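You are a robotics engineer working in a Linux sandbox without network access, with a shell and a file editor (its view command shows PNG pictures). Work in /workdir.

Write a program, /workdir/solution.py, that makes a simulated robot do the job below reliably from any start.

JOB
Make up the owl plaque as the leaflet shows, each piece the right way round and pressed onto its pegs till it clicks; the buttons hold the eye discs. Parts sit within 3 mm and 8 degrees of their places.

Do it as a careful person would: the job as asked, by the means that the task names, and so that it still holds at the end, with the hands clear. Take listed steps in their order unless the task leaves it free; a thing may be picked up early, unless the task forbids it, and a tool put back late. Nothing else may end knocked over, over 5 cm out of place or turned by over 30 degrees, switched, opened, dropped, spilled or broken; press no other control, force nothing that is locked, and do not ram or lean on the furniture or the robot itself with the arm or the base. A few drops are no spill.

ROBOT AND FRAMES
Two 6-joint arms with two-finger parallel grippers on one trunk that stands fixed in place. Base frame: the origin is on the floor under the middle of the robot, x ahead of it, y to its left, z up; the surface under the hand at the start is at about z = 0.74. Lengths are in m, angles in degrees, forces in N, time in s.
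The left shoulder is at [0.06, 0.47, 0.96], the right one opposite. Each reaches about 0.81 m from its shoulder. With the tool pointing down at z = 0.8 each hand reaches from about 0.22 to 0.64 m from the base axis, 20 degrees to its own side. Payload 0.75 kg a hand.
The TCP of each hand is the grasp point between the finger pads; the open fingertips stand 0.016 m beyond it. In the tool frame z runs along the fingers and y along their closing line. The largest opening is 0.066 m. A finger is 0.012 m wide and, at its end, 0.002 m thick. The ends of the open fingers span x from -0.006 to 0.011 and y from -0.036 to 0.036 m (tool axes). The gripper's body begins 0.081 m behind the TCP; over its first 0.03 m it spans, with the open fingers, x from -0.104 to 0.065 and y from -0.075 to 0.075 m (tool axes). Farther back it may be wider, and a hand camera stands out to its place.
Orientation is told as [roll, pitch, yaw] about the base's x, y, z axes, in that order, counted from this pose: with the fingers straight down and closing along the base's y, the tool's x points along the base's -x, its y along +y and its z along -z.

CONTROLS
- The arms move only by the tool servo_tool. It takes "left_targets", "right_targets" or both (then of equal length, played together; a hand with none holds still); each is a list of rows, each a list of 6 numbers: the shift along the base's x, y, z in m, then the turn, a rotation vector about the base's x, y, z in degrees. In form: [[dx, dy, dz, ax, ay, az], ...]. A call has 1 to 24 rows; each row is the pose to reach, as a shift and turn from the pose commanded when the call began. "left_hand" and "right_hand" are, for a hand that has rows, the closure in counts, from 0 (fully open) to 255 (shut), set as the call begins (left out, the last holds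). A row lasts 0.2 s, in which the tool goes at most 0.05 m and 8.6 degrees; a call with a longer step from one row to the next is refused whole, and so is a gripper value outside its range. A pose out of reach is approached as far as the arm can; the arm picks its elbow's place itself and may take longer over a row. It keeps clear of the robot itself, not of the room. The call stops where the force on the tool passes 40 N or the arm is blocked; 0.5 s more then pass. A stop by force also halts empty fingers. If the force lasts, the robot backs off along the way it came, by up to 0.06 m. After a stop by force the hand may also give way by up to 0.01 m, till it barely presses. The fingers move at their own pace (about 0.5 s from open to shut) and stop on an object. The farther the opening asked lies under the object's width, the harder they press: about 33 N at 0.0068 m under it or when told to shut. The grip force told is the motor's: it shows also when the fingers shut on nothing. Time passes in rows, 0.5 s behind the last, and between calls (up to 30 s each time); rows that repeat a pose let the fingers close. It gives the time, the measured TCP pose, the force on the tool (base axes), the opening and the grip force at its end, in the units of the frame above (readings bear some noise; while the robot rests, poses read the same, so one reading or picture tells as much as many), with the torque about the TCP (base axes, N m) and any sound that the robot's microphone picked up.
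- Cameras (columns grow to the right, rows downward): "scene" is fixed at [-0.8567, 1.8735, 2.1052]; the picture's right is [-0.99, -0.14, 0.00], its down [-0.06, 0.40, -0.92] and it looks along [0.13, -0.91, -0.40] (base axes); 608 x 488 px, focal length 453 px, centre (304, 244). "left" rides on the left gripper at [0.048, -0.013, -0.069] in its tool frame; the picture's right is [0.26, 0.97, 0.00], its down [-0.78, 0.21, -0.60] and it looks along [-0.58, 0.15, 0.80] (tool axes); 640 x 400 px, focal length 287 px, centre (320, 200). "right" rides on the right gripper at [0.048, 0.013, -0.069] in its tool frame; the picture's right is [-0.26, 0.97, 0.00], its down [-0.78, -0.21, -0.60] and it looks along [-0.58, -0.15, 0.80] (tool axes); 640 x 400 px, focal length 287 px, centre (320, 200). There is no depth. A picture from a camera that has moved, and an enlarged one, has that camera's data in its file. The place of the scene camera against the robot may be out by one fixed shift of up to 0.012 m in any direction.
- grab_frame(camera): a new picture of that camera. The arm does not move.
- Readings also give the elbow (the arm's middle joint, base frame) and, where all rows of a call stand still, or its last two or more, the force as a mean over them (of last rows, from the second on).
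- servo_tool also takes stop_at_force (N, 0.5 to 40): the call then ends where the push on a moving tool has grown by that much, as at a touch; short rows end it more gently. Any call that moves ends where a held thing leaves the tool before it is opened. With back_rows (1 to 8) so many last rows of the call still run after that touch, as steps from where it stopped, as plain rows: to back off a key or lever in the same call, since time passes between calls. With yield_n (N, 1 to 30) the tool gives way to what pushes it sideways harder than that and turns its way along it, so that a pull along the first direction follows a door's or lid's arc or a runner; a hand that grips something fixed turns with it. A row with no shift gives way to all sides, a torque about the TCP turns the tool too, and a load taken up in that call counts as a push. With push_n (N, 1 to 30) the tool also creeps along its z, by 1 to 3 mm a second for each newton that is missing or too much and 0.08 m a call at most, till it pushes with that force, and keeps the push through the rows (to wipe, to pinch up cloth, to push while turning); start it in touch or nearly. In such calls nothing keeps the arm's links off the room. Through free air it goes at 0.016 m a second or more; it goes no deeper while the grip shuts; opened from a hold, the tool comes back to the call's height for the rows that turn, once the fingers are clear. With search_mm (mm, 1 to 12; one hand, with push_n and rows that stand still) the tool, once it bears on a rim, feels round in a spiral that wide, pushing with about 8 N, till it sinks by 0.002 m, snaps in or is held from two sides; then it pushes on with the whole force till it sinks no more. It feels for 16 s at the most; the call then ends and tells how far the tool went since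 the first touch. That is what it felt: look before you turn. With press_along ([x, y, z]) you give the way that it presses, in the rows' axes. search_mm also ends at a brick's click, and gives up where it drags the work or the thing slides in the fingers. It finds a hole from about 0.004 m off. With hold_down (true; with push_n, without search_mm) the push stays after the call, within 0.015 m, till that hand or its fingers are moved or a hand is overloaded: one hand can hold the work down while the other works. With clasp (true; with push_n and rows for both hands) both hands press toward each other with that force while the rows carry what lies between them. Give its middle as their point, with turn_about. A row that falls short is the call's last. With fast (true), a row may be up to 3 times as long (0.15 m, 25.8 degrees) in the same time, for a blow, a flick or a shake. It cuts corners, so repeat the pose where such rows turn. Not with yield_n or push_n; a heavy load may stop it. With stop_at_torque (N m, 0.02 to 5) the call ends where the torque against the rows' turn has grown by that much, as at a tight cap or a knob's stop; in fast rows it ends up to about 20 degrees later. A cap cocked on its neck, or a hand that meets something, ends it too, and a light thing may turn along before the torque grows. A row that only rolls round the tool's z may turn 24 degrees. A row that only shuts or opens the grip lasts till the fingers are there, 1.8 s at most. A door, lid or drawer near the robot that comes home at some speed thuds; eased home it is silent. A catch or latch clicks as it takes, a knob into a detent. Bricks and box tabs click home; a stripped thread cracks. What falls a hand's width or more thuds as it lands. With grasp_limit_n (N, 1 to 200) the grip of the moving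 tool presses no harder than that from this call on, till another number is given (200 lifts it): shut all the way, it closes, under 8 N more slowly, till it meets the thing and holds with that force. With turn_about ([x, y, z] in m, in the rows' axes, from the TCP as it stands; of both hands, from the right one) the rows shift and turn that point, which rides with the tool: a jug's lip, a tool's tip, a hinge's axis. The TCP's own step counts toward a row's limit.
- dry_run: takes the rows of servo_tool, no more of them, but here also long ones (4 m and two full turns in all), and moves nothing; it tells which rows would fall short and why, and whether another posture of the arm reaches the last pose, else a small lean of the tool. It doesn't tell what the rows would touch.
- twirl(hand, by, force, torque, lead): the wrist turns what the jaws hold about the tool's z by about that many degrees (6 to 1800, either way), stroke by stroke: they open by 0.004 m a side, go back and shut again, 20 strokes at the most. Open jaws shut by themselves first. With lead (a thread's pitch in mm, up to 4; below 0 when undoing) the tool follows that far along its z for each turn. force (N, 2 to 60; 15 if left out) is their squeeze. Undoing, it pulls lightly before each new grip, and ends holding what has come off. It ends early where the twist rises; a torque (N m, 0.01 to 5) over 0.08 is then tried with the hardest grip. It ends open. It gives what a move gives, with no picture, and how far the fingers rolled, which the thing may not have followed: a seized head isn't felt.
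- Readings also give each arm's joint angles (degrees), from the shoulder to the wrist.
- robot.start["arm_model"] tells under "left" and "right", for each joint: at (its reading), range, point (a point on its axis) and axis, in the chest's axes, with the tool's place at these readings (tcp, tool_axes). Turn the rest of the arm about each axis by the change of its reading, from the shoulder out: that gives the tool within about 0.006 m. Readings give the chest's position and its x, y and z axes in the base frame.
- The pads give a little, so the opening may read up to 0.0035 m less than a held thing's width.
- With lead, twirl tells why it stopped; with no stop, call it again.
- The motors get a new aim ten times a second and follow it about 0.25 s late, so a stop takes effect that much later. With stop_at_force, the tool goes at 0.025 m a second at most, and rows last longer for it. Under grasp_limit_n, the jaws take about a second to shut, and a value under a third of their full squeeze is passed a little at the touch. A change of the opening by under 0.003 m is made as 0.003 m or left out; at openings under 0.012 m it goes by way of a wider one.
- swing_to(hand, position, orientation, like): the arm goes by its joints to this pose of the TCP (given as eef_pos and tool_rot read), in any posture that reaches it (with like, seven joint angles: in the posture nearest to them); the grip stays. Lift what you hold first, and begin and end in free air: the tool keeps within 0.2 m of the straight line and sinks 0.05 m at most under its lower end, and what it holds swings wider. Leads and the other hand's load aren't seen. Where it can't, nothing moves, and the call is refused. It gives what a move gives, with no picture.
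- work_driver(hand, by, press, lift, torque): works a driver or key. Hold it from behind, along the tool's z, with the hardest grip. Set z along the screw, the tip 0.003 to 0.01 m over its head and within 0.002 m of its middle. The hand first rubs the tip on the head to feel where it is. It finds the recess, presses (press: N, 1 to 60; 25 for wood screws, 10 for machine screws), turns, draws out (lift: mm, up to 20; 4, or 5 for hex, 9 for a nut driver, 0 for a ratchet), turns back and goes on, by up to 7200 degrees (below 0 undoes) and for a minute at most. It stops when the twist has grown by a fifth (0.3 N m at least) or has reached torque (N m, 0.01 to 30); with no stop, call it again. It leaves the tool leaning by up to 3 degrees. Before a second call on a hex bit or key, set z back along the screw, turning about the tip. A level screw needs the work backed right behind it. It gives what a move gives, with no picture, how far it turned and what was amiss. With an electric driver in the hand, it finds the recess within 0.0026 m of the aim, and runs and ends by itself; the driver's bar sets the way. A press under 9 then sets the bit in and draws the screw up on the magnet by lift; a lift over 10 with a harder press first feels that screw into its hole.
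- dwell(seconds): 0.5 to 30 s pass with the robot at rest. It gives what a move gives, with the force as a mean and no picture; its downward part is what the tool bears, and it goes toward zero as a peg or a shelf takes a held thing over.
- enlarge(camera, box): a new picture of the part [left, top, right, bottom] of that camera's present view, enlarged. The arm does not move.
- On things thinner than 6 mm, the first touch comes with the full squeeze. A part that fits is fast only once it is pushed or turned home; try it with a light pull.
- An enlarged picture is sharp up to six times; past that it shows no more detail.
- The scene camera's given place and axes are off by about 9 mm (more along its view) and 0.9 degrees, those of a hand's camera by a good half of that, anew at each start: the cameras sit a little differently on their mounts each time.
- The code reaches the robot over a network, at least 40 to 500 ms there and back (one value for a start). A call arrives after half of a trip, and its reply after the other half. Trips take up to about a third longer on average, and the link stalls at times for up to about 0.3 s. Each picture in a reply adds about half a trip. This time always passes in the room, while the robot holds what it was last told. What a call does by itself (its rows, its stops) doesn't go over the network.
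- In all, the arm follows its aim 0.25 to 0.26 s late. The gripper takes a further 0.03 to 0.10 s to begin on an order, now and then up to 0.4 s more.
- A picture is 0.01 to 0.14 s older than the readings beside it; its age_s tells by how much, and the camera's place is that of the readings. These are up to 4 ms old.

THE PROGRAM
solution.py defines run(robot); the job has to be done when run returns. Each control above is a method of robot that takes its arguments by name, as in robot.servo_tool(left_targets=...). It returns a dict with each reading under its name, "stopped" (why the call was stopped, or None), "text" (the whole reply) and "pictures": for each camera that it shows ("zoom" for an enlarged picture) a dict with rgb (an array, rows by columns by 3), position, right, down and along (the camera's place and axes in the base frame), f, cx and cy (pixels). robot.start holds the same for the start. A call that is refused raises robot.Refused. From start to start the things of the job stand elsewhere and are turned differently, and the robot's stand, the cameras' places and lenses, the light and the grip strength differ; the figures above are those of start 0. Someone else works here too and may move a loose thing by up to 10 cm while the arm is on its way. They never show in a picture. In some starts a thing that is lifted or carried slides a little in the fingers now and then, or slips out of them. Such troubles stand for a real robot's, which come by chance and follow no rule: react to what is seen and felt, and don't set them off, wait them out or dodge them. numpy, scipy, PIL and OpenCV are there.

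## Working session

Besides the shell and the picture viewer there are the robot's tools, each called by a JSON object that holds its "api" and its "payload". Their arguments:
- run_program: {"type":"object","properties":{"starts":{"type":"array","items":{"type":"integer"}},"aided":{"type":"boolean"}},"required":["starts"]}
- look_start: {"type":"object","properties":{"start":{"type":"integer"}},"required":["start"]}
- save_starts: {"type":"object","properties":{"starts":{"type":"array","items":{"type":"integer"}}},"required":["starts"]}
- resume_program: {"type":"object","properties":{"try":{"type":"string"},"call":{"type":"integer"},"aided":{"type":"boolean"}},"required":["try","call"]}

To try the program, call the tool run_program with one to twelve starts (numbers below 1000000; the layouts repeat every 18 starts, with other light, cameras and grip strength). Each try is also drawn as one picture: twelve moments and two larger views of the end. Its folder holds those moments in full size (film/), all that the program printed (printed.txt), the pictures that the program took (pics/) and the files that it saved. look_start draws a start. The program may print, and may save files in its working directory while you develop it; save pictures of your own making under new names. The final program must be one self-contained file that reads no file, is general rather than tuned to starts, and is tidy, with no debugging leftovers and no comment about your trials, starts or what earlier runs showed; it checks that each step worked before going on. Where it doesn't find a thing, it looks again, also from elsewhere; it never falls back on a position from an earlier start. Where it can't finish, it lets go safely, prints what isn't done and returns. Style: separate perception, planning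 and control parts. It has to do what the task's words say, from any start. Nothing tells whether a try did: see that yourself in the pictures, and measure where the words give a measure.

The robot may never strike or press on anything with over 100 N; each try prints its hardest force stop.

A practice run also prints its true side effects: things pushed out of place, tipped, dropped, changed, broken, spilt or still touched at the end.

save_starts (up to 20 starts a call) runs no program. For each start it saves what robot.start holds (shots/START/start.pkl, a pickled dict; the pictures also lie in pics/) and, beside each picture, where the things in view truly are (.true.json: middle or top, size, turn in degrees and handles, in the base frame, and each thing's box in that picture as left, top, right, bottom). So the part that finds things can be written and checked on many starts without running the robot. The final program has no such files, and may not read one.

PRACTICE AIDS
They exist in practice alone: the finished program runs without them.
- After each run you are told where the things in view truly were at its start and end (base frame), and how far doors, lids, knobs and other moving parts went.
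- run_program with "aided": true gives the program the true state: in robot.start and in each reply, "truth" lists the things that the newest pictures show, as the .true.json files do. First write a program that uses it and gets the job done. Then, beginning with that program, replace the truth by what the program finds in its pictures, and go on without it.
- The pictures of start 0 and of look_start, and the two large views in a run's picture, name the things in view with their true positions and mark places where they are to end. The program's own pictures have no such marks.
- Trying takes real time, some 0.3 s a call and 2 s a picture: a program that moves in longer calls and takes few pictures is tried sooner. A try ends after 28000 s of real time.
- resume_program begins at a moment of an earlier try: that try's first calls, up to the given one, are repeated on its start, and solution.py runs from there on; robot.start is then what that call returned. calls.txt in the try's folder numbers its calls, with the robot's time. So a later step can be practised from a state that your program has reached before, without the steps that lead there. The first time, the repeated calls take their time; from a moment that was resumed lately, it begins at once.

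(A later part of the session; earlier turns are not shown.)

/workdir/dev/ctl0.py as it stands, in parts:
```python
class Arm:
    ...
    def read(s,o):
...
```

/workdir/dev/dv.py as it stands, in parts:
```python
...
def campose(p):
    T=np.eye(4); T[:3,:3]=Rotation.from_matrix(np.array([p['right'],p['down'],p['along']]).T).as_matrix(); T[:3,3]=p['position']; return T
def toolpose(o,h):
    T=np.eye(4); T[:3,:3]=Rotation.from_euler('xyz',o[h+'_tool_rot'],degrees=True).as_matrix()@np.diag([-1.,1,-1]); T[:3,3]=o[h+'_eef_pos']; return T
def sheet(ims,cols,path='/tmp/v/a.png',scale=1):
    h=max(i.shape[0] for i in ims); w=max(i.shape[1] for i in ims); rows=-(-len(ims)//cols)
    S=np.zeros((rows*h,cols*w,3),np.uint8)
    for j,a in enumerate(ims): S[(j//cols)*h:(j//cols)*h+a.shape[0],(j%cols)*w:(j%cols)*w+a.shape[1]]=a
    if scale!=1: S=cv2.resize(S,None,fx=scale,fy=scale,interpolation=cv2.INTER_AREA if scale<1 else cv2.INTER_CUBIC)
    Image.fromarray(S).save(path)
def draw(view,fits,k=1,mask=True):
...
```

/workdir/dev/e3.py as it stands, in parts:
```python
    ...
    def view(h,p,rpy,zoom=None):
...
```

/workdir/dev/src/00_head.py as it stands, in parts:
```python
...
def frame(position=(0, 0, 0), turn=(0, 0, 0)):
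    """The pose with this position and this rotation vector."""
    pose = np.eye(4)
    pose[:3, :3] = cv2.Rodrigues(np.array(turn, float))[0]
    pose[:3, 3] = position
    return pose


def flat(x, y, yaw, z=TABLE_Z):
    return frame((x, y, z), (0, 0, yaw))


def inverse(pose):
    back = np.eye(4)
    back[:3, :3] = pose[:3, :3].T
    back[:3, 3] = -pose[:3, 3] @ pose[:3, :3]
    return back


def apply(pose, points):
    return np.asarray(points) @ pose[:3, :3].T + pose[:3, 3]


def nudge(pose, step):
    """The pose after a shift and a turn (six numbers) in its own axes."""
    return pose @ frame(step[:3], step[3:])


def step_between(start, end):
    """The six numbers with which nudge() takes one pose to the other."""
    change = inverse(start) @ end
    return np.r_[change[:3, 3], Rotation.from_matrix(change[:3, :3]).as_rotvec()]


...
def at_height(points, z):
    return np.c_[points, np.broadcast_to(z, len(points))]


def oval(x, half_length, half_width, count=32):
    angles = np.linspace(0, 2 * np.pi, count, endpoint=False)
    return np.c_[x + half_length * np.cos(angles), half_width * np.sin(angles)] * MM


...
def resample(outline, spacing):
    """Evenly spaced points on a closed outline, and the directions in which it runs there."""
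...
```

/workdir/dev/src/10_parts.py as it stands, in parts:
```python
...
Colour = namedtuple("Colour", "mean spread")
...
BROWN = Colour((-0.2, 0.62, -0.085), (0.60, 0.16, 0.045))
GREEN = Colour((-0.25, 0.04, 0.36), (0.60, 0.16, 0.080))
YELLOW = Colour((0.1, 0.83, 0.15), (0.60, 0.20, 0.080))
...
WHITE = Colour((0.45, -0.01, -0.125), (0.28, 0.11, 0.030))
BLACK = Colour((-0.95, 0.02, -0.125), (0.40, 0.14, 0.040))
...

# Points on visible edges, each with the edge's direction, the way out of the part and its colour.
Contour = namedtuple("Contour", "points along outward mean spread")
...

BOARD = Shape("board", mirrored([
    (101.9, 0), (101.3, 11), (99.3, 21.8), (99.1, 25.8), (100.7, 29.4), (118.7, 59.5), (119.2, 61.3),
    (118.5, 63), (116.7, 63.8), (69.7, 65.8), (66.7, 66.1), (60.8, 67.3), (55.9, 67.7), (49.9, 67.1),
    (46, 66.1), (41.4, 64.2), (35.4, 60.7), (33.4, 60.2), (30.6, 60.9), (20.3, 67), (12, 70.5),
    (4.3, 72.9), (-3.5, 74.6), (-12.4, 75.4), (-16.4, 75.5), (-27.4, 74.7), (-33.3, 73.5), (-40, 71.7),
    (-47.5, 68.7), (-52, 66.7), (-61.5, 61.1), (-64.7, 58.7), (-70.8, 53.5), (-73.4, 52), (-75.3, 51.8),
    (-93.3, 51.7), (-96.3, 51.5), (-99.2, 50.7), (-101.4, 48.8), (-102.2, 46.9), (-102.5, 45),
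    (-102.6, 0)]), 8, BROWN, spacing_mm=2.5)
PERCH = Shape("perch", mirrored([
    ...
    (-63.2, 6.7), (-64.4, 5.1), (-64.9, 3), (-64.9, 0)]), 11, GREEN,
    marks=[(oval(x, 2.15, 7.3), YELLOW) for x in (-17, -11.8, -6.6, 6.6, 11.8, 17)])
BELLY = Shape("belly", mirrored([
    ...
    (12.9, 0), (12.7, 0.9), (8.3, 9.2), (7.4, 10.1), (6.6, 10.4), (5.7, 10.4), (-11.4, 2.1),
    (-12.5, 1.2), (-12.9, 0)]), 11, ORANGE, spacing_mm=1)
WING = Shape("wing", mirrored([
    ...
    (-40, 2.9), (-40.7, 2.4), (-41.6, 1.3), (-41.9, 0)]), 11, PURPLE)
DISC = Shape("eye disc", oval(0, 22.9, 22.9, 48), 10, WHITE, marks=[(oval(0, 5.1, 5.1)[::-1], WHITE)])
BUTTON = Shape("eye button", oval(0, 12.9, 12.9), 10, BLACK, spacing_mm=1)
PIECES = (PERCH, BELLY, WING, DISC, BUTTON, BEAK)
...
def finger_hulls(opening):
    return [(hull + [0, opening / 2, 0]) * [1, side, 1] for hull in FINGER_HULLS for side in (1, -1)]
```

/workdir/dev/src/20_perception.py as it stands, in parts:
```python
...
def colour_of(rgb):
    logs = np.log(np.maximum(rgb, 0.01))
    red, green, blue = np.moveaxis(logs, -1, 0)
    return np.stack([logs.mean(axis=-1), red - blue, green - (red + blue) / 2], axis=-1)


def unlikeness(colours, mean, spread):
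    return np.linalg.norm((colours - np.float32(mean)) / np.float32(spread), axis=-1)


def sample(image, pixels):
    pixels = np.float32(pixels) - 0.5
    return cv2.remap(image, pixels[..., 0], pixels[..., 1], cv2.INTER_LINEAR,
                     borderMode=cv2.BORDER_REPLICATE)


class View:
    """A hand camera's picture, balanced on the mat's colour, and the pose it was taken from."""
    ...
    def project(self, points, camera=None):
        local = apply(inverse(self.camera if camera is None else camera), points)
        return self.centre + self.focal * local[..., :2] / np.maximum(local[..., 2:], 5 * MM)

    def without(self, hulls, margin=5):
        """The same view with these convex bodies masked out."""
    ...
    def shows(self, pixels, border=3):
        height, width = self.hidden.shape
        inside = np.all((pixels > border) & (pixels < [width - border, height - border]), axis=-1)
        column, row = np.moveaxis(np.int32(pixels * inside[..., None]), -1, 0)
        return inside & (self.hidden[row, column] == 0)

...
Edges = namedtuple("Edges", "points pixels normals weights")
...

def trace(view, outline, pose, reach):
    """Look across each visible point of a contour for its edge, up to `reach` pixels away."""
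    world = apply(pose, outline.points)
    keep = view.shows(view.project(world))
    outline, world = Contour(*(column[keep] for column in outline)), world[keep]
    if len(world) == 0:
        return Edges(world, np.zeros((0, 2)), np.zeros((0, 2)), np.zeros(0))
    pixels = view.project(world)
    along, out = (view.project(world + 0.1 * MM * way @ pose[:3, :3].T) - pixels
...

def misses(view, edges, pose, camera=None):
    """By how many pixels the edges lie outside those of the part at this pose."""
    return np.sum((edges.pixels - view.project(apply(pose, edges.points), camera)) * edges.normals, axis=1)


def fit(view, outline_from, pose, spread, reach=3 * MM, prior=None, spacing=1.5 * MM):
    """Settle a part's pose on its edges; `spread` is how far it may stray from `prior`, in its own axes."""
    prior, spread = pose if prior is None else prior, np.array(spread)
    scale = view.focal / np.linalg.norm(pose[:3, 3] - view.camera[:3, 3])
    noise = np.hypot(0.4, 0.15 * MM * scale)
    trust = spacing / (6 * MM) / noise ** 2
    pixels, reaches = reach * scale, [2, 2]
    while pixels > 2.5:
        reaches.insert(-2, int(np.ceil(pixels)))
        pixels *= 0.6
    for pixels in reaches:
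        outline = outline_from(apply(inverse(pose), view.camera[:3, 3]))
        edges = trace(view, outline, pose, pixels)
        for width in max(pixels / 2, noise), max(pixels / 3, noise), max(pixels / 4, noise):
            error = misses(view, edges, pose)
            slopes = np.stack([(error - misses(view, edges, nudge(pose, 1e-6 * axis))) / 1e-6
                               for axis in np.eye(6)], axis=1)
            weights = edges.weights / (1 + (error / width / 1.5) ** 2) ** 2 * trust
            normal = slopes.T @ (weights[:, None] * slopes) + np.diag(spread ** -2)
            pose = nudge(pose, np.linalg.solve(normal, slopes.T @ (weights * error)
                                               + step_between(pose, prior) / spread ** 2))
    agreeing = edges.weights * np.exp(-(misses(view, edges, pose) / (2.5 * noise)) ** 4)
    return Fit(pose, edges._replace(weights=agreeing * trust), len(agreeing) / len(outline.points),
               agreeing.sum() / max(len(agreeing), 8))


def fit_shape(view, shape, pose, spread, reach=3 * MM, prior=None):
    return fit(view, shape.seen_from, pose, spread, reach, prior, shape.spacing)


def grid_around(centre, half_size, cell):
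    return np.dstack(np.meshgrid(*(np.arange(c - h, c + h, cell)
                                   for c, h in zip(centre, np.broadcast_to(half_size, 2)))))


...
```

View /tmp/v/a.png

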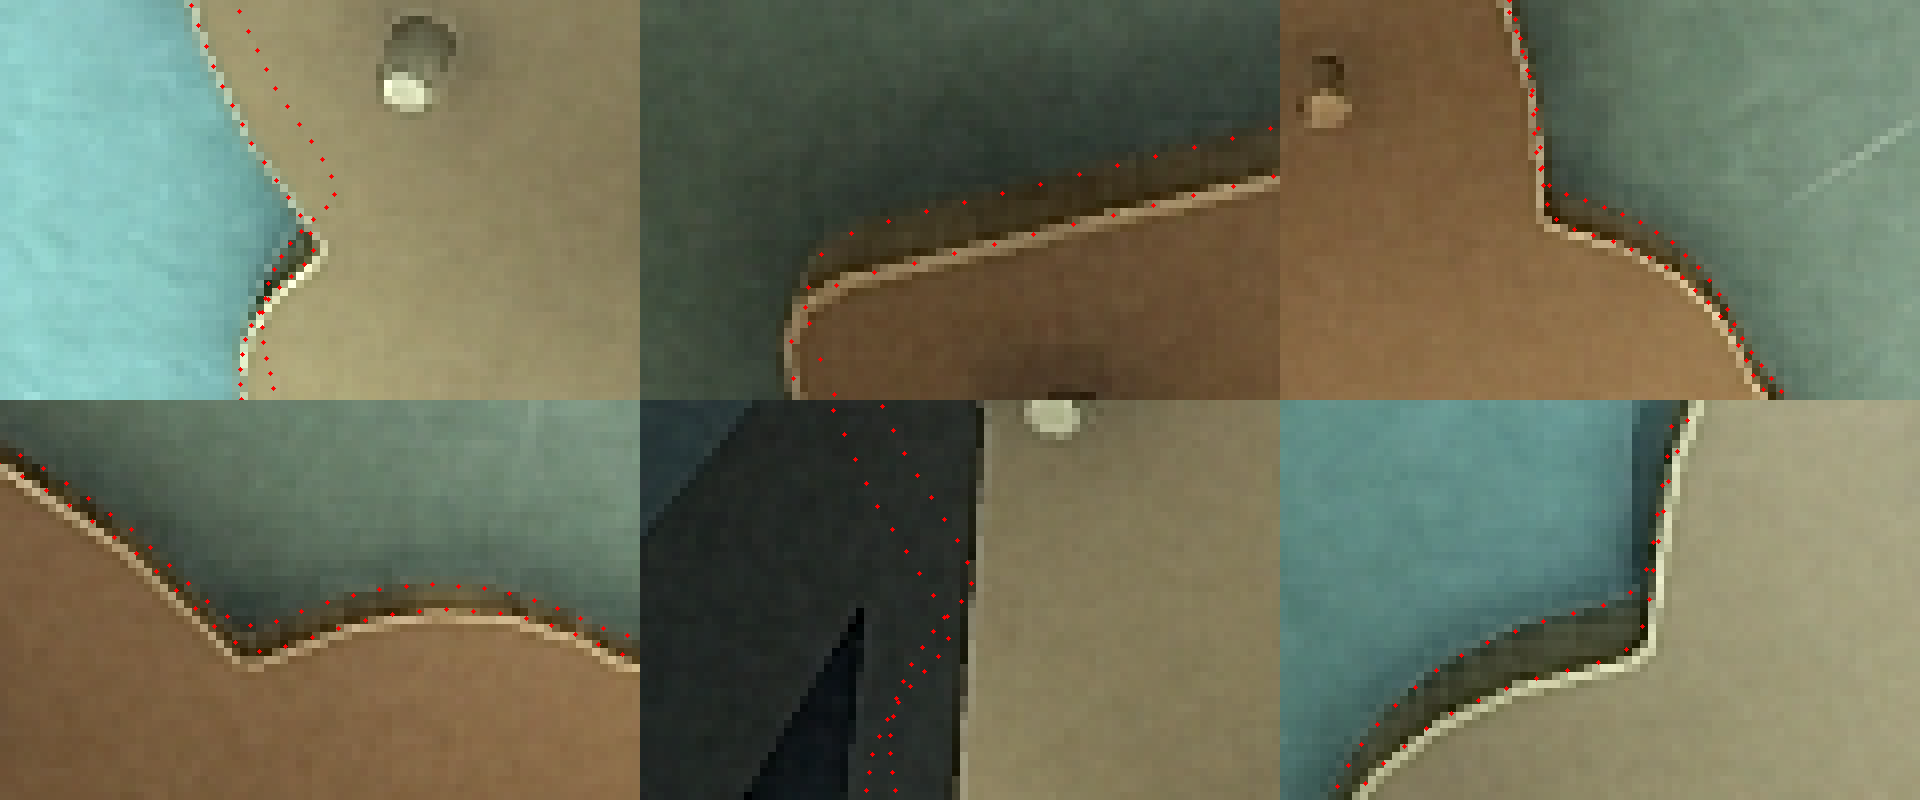

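```bash
cd /workdir; python3 - <<'E'
import re
p='dev/src/10_parts.py'; s=open(p).read()
a=s.index('# Points on visible edges'); b=s.index('BOARD = Shape')
s=s[:a]+'''# Points on edges, each with the edge's direction, the way out of the part and the part's colour.
# A `shaded` edge is told by a drop in brightness, any other by a change of colour.
Contour = namedtuple("Contour", "points along outward mean spread shaded")


def contour(points, along, outward, colour, shaded=False):
    count = len(points)
    return Contour(points, along, outward, np.tile(colour.mean, (count, 1)),
                   np.tile(colour.spread, (count, 1)), np.full(count, shaded))


def level_contour(outline, height_mm, colour, shaded=False, spacing=1.5 * MM):
    points, along = resample(outline, spacing)
    return contour(at_height(points, height_mm * MM), at_height(along, 0),
                   at_height(along[:, ::-1] * [1, -1], 0), colour, shaded)


def joined(contours):
    return Contour(*(np.concatenate(column) for column in zip(*contours)))


def chosen(outline, keep):
    return Contour(*(column[keep] for column in outline))


class Shape:
    """A flat part: an outline drawn up from z = 0 to its height, with x towards the owl's head."""

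    def __init__(self, name, outline, height_mm, colour, marks=()):
        self.name, self.outline, self.height, self.colour = name, outline, height_mm * MM, colour
        self.radius = np.linalg.norm(outline, axis=1).max()
        self.round = np.linalg.norm(outline, axis=1).min() > 0.95 * self.radius
        self.corners = np.vstack([at_height(outline, 0), at_height(outline, self.height)])
        self.rim, self.marks = level_contour(outline, height_mm, colour), list(marks)

    def seen_from(self, eye, lifted=False):
        """The edges that show to an eye at this point; a lying part's foot is lost in its shadow."""
        near = np.sum((eye - self.rim.points) * self.rim.outward, axis=1) > 0
        foot = chosen(self.rim._replace(points=self.rim.points * [1, 1, 0]), near)
        if self.colour is BLACK:
            return joined([chosen(self.rim, ~near), foot] + self.marks)
        return joined([self.rim._replace(shaded=near)] + self.marks + [foot] * lifted)


SHORT_PEGS = np.array([(-90, 36), (-90, -36), (-51, 0), (-9, 0), (29, 0),
                       (-28, 51), (2, 51), (-28, -51), (2, -51)]) * MM
EYE_POSTS = np.array([(63, 31), (63, -31)]) * MM
PEG_TOPS = [level_contour(oval(0, 2.4, 2.4) + peg, top_mm, BARE_WOOD, shaded=True)
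            for pegs, top_mm in ((SHORT_PEGS, 15.5), (EYE_POSTS, 25.7)) for peg in pegs]
'''+s[b:]
s=s.replace("8, BROWN, spacing_mm=2.5)","8, BROWN, marks=PEG_TOPS)").replace(", spacing_mm=1)",")")
s=s.replace("marks=[(oval(x, 2.15, 7.3), YELLOW) for","marks=[level_contour(oval(x, 2.15, 7.3), 11, YELLOW) for")
s=s.replace("10, WHITE, marks=[(oval(0, 5.1, 5.1)[::-1], WHITE)])","10, WHITE,\n             marks=[level_contour(oval(0, 5.1, 5.1)[::-1], 10, WHITE, shaded=True)])")
s=s.replace("GREEN = Colour","BARE_WOOD = Colour((0.1, 0.48, -0.05), (0.60, 0.18, 0.050))\nGREEN = Colour")
open(p,'w').write(s)
p='dev/src/20_perception.py'; s=open(p).read()
a=s.index('def trace('); b=s.index('def misses(')
s=s[:a]+'''def edge_scores(profile, outline, gap):
    """How much each step of each profile, less `gap` steps at its ends, looks like the edge sought."""
    smooth = ndimage.gaussian_filter1d(profile, 1.2, axis=1)
    red, green, blue = np.moveaxis(ndimage.gaussian_filter1d(profile, 1.4, axis=1, order=1), -1, 0)
    fade, shaded = -(red + green + blue) / 3, outline.shaded[:, None]
    slope = np.where(shaded, fade, np.sqrt((0.3 * fade) ** 2 + (red - blue) ** 2 + (2 * green - red - blue) ** 2))
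    colours = colour_of(smooth)
    unlike = unlikeness(colours, outline.mean[:, None], outline.spread[:, None])
    inner, outer = np.s_[:, :-2 * gap], np.s_[:, 2 * gap:]
    change = np.where(shaded, (colours[inner][..., 0] - colours[outer][..., 0]) / 0.25,
                      (unlike[outer] - unlike[inner]) / 2.5)
    sharpness = np.tanh(np.maximum(slope / smooth.mean(axis=-1), 0)[:, gap:-gap] / 0.03)
    return sharpness * np.clip(change, 0, 1) * np.exp(-(unlike[inner] / 4) ** 2), slope


def trace(view, outline, pose, reach):
    """Look across each visible point of a contour for its edge, up to `reach` pixels away."""
    outline = chosen(outline, view.shows(view.project(apply(pose, outline.points))))
    world = apply(pose, outline.points)
    if len(world) == 0:
        return Edges(world, np.zeros((0, 2)), np.zeros((0, 2)), np.zeros(0))
    pixels = view.project(world)
    along, out = (view.project(world + 0.1 * MM * way @ pose[:3, :3].T) - pixels
                  for way in (outline.along, outline.outward))
    along /= np.linalg.norm(along, axis=1, keepdims=True) + 1e-12
    normals = along[:, ::-1] * [1, -1]
    normals *= np.where(np.sum(normals * out, axis=1) < 0, -1, 1)[:, None]

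    gap = 5
    offsets = np.arange(-2 * reach - gap, 2 * reach + gap + 1) / 2
    line = pixels[:, None] + offsets[:, None] * normals[:, None]
    profile = sum(sample(view.image, line + side * along[:, None]) for side in (-1, 0, 1)) / 3
    score, slope = edge_scores(profile, outline, gap)
    before, middle, after = (slope[:, gap + k:len(offsets) - gap + k] for k in (-1, 0, 1))
    score *= (middle >= before) & (middle > after) & view.shows(line[:, gap:-gap])
    best = np.argmax(score * np.exp(-(offsets[gap:-gap] / reach) ** 2), axis=1)
    pick = np.arange(len(best)), best
    bend = np.minimum(before[pick] - 2 * middle[pick] + after[pick], -1e-9)
    where = offsets[gap + best] + np.clip((before[pick] - after[pick]) / (2 * bend), -0.5, 0.5) / 2
    return Edges(outline.points, pixels + where[:, None] * normals, normals, np.minimum(score[pick] / 0.4, 1))


'''+s[b:]
s=s.replace(", prior=None, spacing=1.5 * MM):",", prior=None):").replace("trust = spacing / (6 * MM) / noise ** 2","trust = 0.25 / noise ** 2")
a=s.index('def fit_shape('); b=s.index('def grid_around')
s=s[:a]+s[b:]
open(p,'w').write(s)
E
cat > /tmp/t.py <<'E'
exec(open('dev/dv.py').read())
views,z=pickle.load(open('/tmp/ba1.pkl','rb')); sc=51/52
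ims=[]; D=[]; RES=[]
for k,v in enumerate(views):
    x=z[15+6*k:21+6*k]; C=np.eye(4); C[:3,:3]=Rotation.from_rotvec(x[:3]).as_matrix()@v['R']; C[:3,3]=(v['t']+x[3:])*sc+[.0002,0,.7555]
    if v['tag']!='view' and k%6: continue
    tool=toolpose(v['rd'],v['h']); tool=C@inverse(campose(v['pic']))@tool
    V=View(v['pic'],C).without([apply(tool,h) for h in finger_hulls(.066)],12)
    t=time.time(); f=fit(V,BOARD.seen_from,flat(.003,-.002,.02),[.02,.02,.001,.004,.004,.1],6*MM,flat(0,0,0)); t=time.time()-t
    d=step_between(flat(0,0,0),f.pose); D.append(np.r_[d[:3]/MM,d[3:]/DEG])
    e=misses(V,f.edges,f.pose); w=f.edges.weights>0.3*f.edges.weights.max(); P=f.edges.points; rim=P[:,2]<.01
    near=np.sum((V.project(apply(f.pose,P*[1,1,0]))-f.edges.pixels)*f.edges.normals,1)>0
    RES.append([np.median(e[w&m]) if (w&m).any() else 0 for m in (rim&near,rim&~near,~rim&near,~rim&~near)]+[e[w].std(),w[~rim].mean()])
    print(k,v['h'],'%.2f %.2f'%(f.seen,f.agreement),D[-1],'%.2fs'%t, (C[2,3]-.74).round(3),np.array(RES[-1]))
    if len(D)%6==0: ims.append(draw(V,[f]))
print(np.mean(D,0),np.std(D,0),np.mean(RES,0))
sheet(ims[:9],3)
E
python3 /tmp/t.py | tail -32
```

```text
6 right 0.66 0.95 [-0.12 -0.57  0.99  0.07 -0.   -0.01] 0.02s 0.237 [ 0.01  0.03 -0.38 -0.58  0.3   0.96]
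7 right 0.73 0.91 [-0.14 -0.55  1.05  0.    0.04  0.02] 0.03s 0.236 [ 0.02  0.01 -0.34 -0.86  0.38  0.87]
8 right 0.66 0.94 [-0.16 -0.32  0.54  0.09 -0.01 -0.01] 0.03s 0.161 [-0.03  0.01 -0.43 -0.67  0.33  0.93]
9 right 0.67 0.94 [-0.06 -0.46  0.62 -0.06 -0.29 -0.13] 0.02s 0.158 [ 0.   -0.01 -0.48 -0.7   0.33  0.89]
10 right 0.56 0.93 [-0.34 -0.07  0.74 -0.14 -0.02 -0.04] 0.03s 0.155 [-0.17  0.01 -0.47 -0.83  0.34  0.87]
11 right 0.55 0.94 [-0.19 -0.16  0.28 -0.17  0.18 -0.05] 0.03s 0.179 [-0.04  0.01 -0.35 -0.82  0.32  0.88]
12 right 0.52 0.91 [-0.17  0.1   0.6  -0.15  0.12 -0.04] 0.03s 0.173 [ 0.    0.01 -0.29 -0.72  0.35  0.79]
13 right 0.62 0.90 [-0.2   0.05  0.65 -0.    0.11  0.02] 0.03s 0.174 [ 0.    0.05 -0.19 -0.97  0.38  0.74]
14 right 0.36 0.91 [-0.35 -0.07  0.55  0.05  0.13 -0.03] 0.02s 0.207 [-0.33  0.03 -0.6  -0.59  0.35  0.84]
15 right 0.82 0.95 [-0.27 -0.17  0.44 -0.   -0.16 -0.06] 0.04s 0.159 [-0.02  0.02 -0.33 -0.72  0.3   0.94]
16 left 1.00 0.96 [-0.19  0.1   1.06  0.06  0.08 -0.  ] 0.04s 0.274 [-0.04  0.02 -0.33 -0.69  0.27  0.95]
17 left 1.00 0.96 [-0.1   0.09  0.78  0.02 -0.02 -0.04] 0.05s 0.274 [-0.04  0.02 -0.36 -0.83  0.32  0.92]
18 left 0.89 0.95 [-0.34  0.09  0.84  0.   -0.07 -0.04] 0.04s 0.208 [-0.04  0.02 -0.36 -0.65  0.28  0.91]
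19 left 0.91 0.94 [-0.24  0.03  0.6  -0.11  0.04 -0.06] 0.05s 0.208 [-0.09  0.01 -0.4  -0.85  0.33  0.87]
20 left 0.79 0.97 [-0.21  0.44  0.77 -0.1  -0.09 -0.02] 0.03s 0.24 [ 0.01  0.03 -0.35 -0.5   0.26  0.97]
21 left 0.81 0.96 [-0.17  0.32  0.61 -0.09 -0.04 -0.03] 0.04s 0.24 [ 0.01  0.01 -0.48 -0.66  0.32  0.96]
22 left 0.75 0.96 [-0.05  0.17  0.52 -0.07 -0.07 -0.05] 0.03s 0.227 [ 0.03  0.02 -0.33 -0.55  0.31  0.95]
23 left 0.77 0.93 [-0.09  0.21  0.67 -0.01  0.06 -0.1 ] 0.04s 0.228 [-0.01  0.02 -0.45 -0.74  0.37  0.85]
24 left 0.63 0.92 [-0.12  0.03  0.48 -0.09  0.06 -0.04] 0.04s 0.152 [-0.03  0.02 -0.49 -0.81  0.35  0.83]
25 left 0.61 0.95 [-0.04  0.13  0.26 -0.12  0.1  -0.08] 0.03s 0.148 [-0.04  0.   -0.49 -0.89  0.32  0.9 ]
26 left 0.63 0.93 [-0.17 -0.07  0.55 -0.05 -0.07 -0.04] 0.03s 0.146 [ 0.01  0.03 -0.26 -0.94  0.35  0.84]
27 left 0.70 0.94 [-0.15 -0.13  0.56  0.08  0.06  0.02] 0.03s 0.175 [-0.    0.03 -0.37 -0.78  0.33  0.91]
28 left 0.64 0.94 [-0.18 -0.15  0.28  0.08  0.2   0.09] 0.03s 0.172 [-0.1   0.04 -0.27 -0.51  0.35  0.88]
29 left 0.61 0.95 [-0.27  0.07 -0.12  0.23  0.21  0.16] 0.03s 0.175 [-0.09  0.04 -0.38 -0.55  0.35  0.9 ]
30 left 0.63 0.95 [-0.31 -0.09  0.84  0.06  0.03 -0.04] 0.03s 0.201 [-0.28  0.03 -0.38 -0.66  0.31  0.93]
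31 left 0.72 0.95 [-0.5  -0.09  0.61  0.03  0.01 -0.01] 0.03s 0.149 [-0.06  0.05 -0.29 -0.72  0.29  0.91]
36 right 0.68 0.94 [-0.26 -0.1   0.63 -0.03 -0.02  0.02] 0.04s 0.166 [-0.1   0.02 -0.36 -0.77  0.32  0.87]
42 right 0.68 0.94 [-0.25 -0.14  0.54 -0.07 -0.06 -0.06] 0.04s 0.156 [-0.08  0.02 -0.43 -0.76  0.32  0.83]
48 right 0.64 0.95 [-0.19 -0.2   0.69  0.01  0.02 -0.02] 0.03s 0.16 [-0.11  0.01 -0.26 -0.9   0.35  0.94]
54 right 0.72 0.94 [-0.25 -0.11  0.55  0.09  0.02 -0.  ] 0.04s 0.148 [-0.09  0.01 -0.35 -0.81  0.32  0.85]
60 right 0.68 0.48 [-0.25 -0.14  0.56 -0.17 -0.01 -0.08] 0.04s 0.159 [-0.36  0.02 -0.28 -0.46  0.34  0.52]
[-0.22 -0.1   0.68 -0.    0.01 -0.02] [0.1  0.24 0.29 0.09 0.1  0.05] [-0.06  0.02 -0.38 -0.73  0.32  0.88]
```

```bash
cd /workdir; cat > dev/fing.py <<'E'
exec(open('dev/dv.py').read())
from scipy.optimize import least_squares
def model(p,opening):
    xa,xb,z,th,ox,oy,lx,dy=p; out=[]
    A=np.array([xa,dy,z]); B=np.array([xb,dy,z]); A2=A+[0,th,0]
    lines=[(A+(B-A)*.15,A+(B-A)*.85,(0,0,1),8),(A2+np.array([ox,oy,-1])*2,A2+np.array([ox,oy,-1])*28,(1,1,0),14),(B+np.array([lx,0,-1])*2,B+np.array([lx,0,-1])*35,(-1,-1,0),14)]
    for side in (1,-1):
        for a,b,o,n in lines:
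            f=np.array([1,side,1]); P=(np.linspace(a,b,n)*MM+[0,opening/2,0])*f
            out.append(contour(P,np.tile((b-a)*f/np.linalg.norm(b-a),(n,1)),np.tile(np.array(o)*f,(n,1)),FINGER))
    return joined(out)
p=np.array([8.2,-1.7,16.9,1.5,.2,.5,-.24,0]); data=[]
for s in range(54):
    st=pickle.load(open(f'shots/{s}/start.pkl','rb'))
    for h in('left','right'):
        pic=st['pictures'][h]; M=inverse(toolpose(st,h))@campose(pic); data.append([View(pic,M),.066,None,(s,h)])
cal=pickle.load(open('/tmp/cal6.pkl','rb'))
for it in range(4):
    E=[]
    for d in data:
        V=d[0]; c=model(p,d[1]); piv=frame(V.camera[:3,3]); cc=c._replace(points=c.points-V.camera[:3,3])
        fs=[fit(V,lambda e:cc,frame(V.camera[:3,3]+np.array(o)*MM),[.005]*3+[.006]*3,8*MM,piv) for o in ((0,0,0),(5,0,0),(-5,0,0),(0,5,0),(0,-5,0))] if d[2] is None else [fit(V,lambda e:cc,d[2].pose,[.005]*3+[.006]*3,2*MM,piv)]
        f=d[2]=max(fs,key=lambda f:f.agreement)
        if len(f.edges.points)==len(c.points): E.append((V,f))
    print(it,len(E),np.percentile([f.agreement for V,f in E],[0,5,50]))
    X=np.array([step_between(frame(V.camera[:3,3]),f.pose) for V,f in E]); print(' mean',X.mean(0)/[MM,MM,MM,DEG,DEG,DEG],'sd',X.std(0)/[MM,MM,MM,DEG,DEG,DEG])
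    def res(p):
        P=model(p,.066).points; r=[]
        for V,f in E:
            e=f.edges._replace(points=P-V.camera[:3,3]); r0=misses(V,e,f.pose); w=np.sqrt(e.weights)
            J=np.stack([(misses(V,e,nudge(f.pose,1e-6*a))-r0)/1e-6 for a in np.eye(6)],1); sp=np.array([.003]*3+[.006]*3)
            A=np.vstack([J*w[:,None],np.diag(1/sp)]); b=np.r_[r0*w,step_between(frame(V.camera[:3,3]),f.pose)/sp]
            r.append(b-A@np.linalg.lstsq(A,b,rcond=None)[0])
        return np.r_[np.concatenate(r),p[7]*100]
    r=least_squares(res,p,diff_step=1e-4,max_nfev=6); p=r.x; print(np.round(p,3).tolist(),r.cost)
sheet([draw(d[0],[d[2]]) for d in sorted(data,key=lambda d:d[2].agreement)[:6]],3)
E
python3 dev/fing.py
```

```text
/workdir/dev/src/20_perception.py:120: RuntimeWarning: divide by zero encountered in scalar divide
  scale = view.focal / np.linalg.norm(pose[:3, 3] - view.camera[:3, 3])
Traceback (most recent call last):
  File "/workdir/dev/fing.py", line 22, in <module>
    fs=[fit(V,lambda e:cc,frame(V.camera[:3,3]+np.array(o)*MM),[.005]*3+[.006]*3,8*MM,piv) for o in ((0,0,0),(5,0,0),(-5,0,0),(0,5,0),(0,-5,0))] if d[2] is None else [fit(V,lambda e:cc,d[2].pose,[.005]*3+[.006]*3,2*MM,piv)]
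        ~~~^^^^^^^^^^^^^^^^^^^^^^^^^^^^^^^^^^^^^^^^^^^^^^^^^^^^^^^^^^^^^^^^^^^^^^^^^^^^^^^
  File "/workdir/dev/src/20_perception.py", line 125, in fit
    reaches.insert(-2, int(np.ceil(pixels)))
                       ~~~^^^^^^^^^^^^^^^^^
OverflowError: cannot convert float infinity to integer
```

View /tmp/v/a.png

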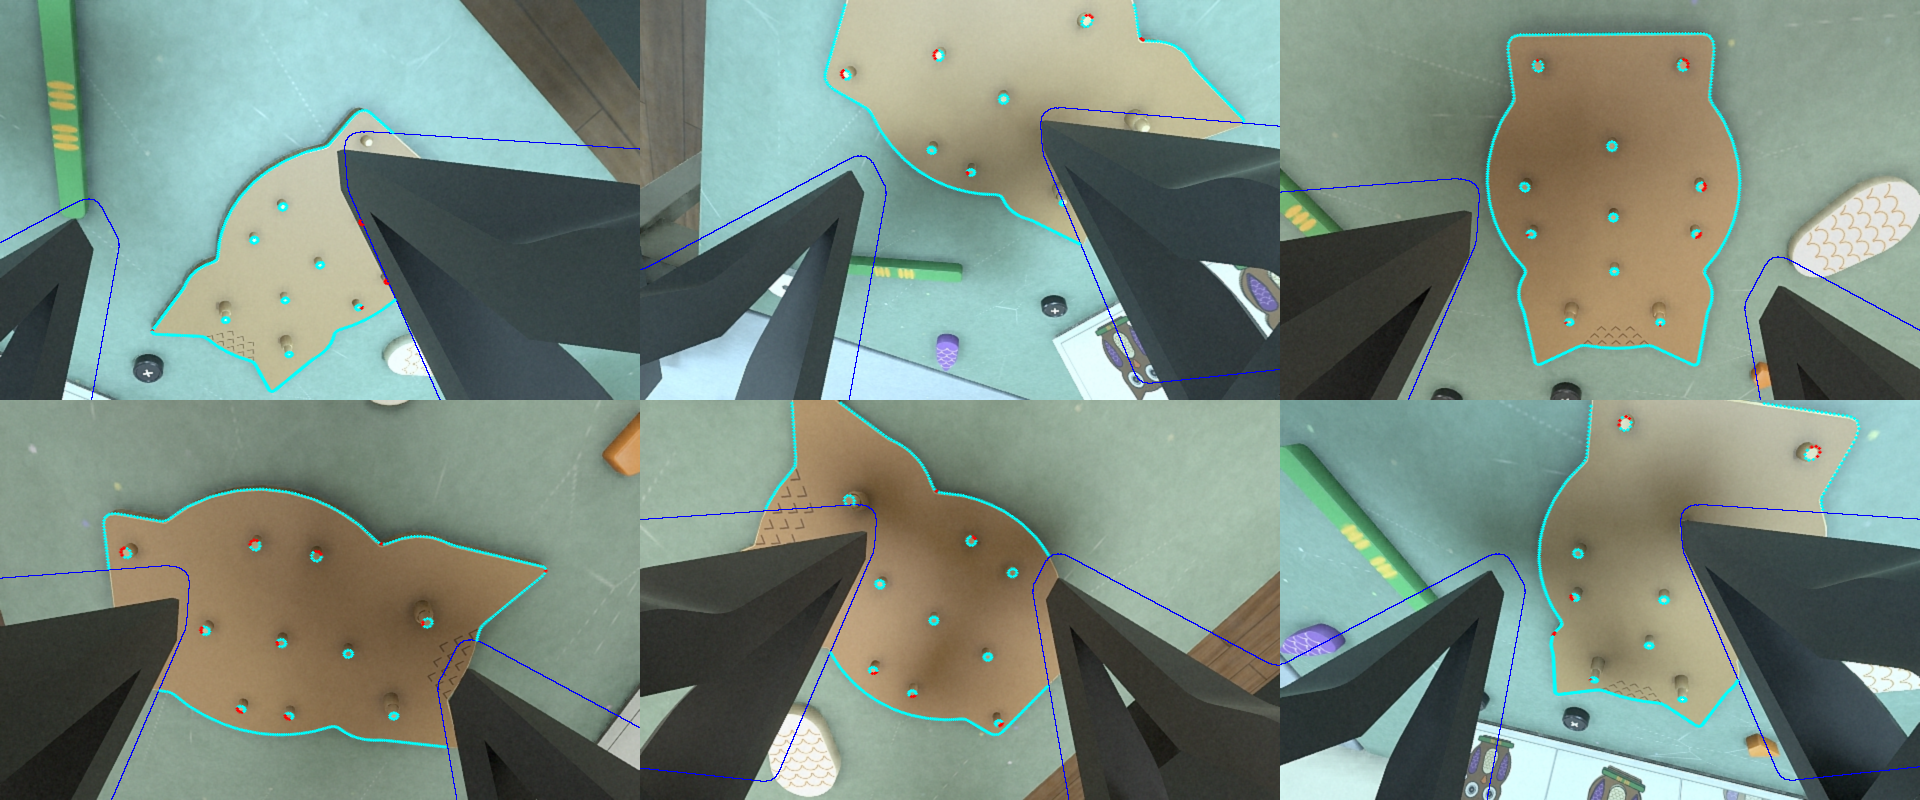

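```bash
cd /workdir; sed -i 's/frame(V.camera\[:3,3\]+np.array(o)\*MM)/frame(np.array(o)*MM)/; s/frame(V.camera\[:3,3\])/np.eye(4)/g; s/-V.camera\[:3,3\]//g' dev/fing.py; python3 dev/fing.py
```

```text
0 108 [0.61 0.71 0.77]
 mean [-0.02 -0.04 -0.53  0.    0.16 -0.  ] sd [4.2  3.31 5.62 0.17 0.06 0.22]
[8.32, -1.387, 16.519, 1.621, 0.206, 0.426, -0.225, -0.002] 539.5744736361523
1 108 [0.66 0.81 0.86]
 mean [ 0.01 -0.04 -0.02 -0.   -0.03 -0.01] sd [4.15 3.27 5.62 0.16 0.11 0.27]
[8.686, -1.372, 16.547, 0.463, 0.21, 0.412, -0.212, -0.002] 576.3062631325032
2 108 [0.66 0.84 0.87]
 mean [-0.02 -0.04  0.02  0.   -0.01 -0.01] sd [4.1  3.26 5.62 0.2  0.12 0.29]
[8.906, -1.352, 16.559, -0.263, 0.214, 0.398, -0.206, -0.002] 609.4438410737977
3 108 [0.64 0.85 0.88]
 mean [-0.03 -0.04  0.04  0.   -0.02 -0.01] sd [4.07 3.26 5.62 0.24 0.12 0.31]
[9.076, -1.345, 16.57, -0.888, 0.214, 0.402, -0.203, -0.002] 646.4026529008438
```

View /tmp/v/a.png

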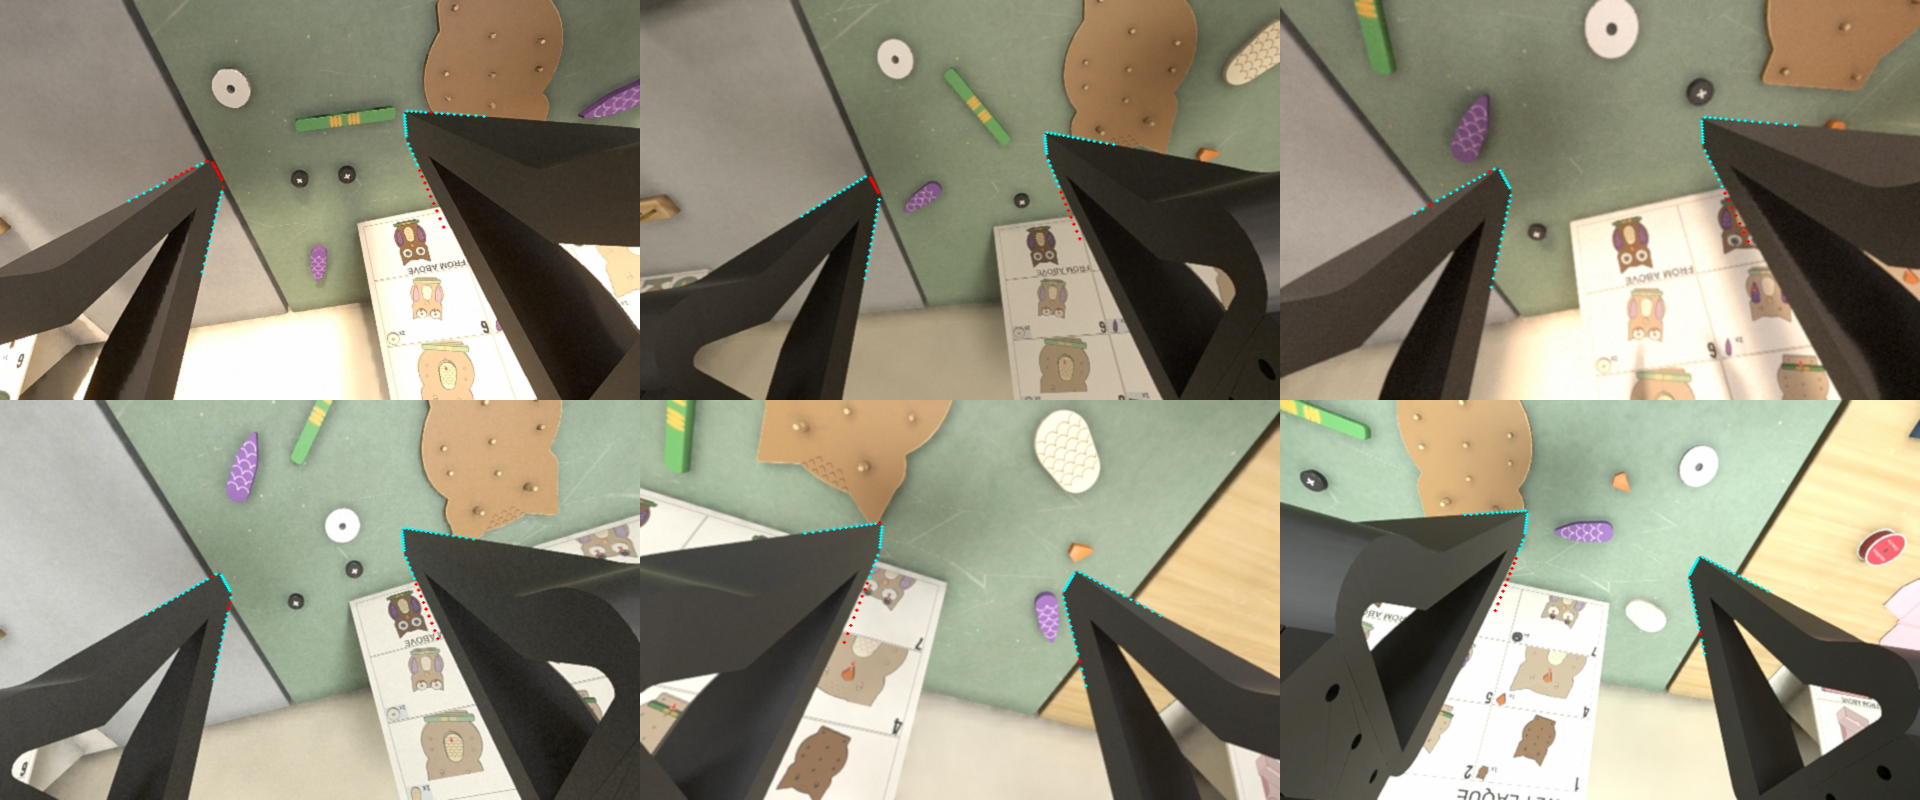

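```bash
cd /workdir; sed -i 's/xa,xb,z,th,ox,oy,lx,dy=p; out=\[\]/xa,xb,z,th,ox,oy,lx,ly=p; dy=0; out=[]/; s/np.array(\[lx,0,-1\])/np.array([lx,ly,-1])/g; s/p=np.array(\[8.2,-1.7,16.9,1.5,.2,.5,-.24,0\])/p=np.array([8.2,-1.5,16.5,1.5,.2,.43,-.25,0.05])/; s/p\[7\]\*100/(p[3]-1.4)*5/' dev/fing.py; python3 dev/fing.py
```

```text
0 108 [0.78 0.84 0.91]
 mean [ 0.06 -0.03  0.39  0.01 -0.07  0.  ] sd [4.18 3.25 5.64 0.22 0.09 0.23]
[8.329, -1.647, 16.619, 1.59, 0.201, 0.441, -0.322, 0.083] 499.40365135760044
1 108 [0.8  0.95 0.99]
 mean [-0.06 -0.04  0.04  0.01  0.03 -0.  ] sd [4.17 3.27 5.65 0.2  0.12 0.25]
[8.317, -1.644, 16.575, 1.613, 0.201, 0.44, -0.344, 0.092] 486.59202305420524
2 108 [0.8  0.95 0.99]
 mean [-0.02 -0.04  0.    0.01  0.   -0.  ] sd [4.17 3.28 5.66 0.17 0.13 0.26]
[8.309, -1.653, 16.575, 1.613, 0.201, 0.44, -0.344, 0.092] 486.8240494686858
3 108 [0.81 0.95 0.99]
 mean [-0.01 -0.04  0.    0.01  0.   -0.  ] sd [4.18 3.28 5.66 0.17 0.13 0.26]
[8.309, -1.653, 16.575, 1.613, 0.201, 0.44, -0.344, 0.092] 486.9554782926359
```

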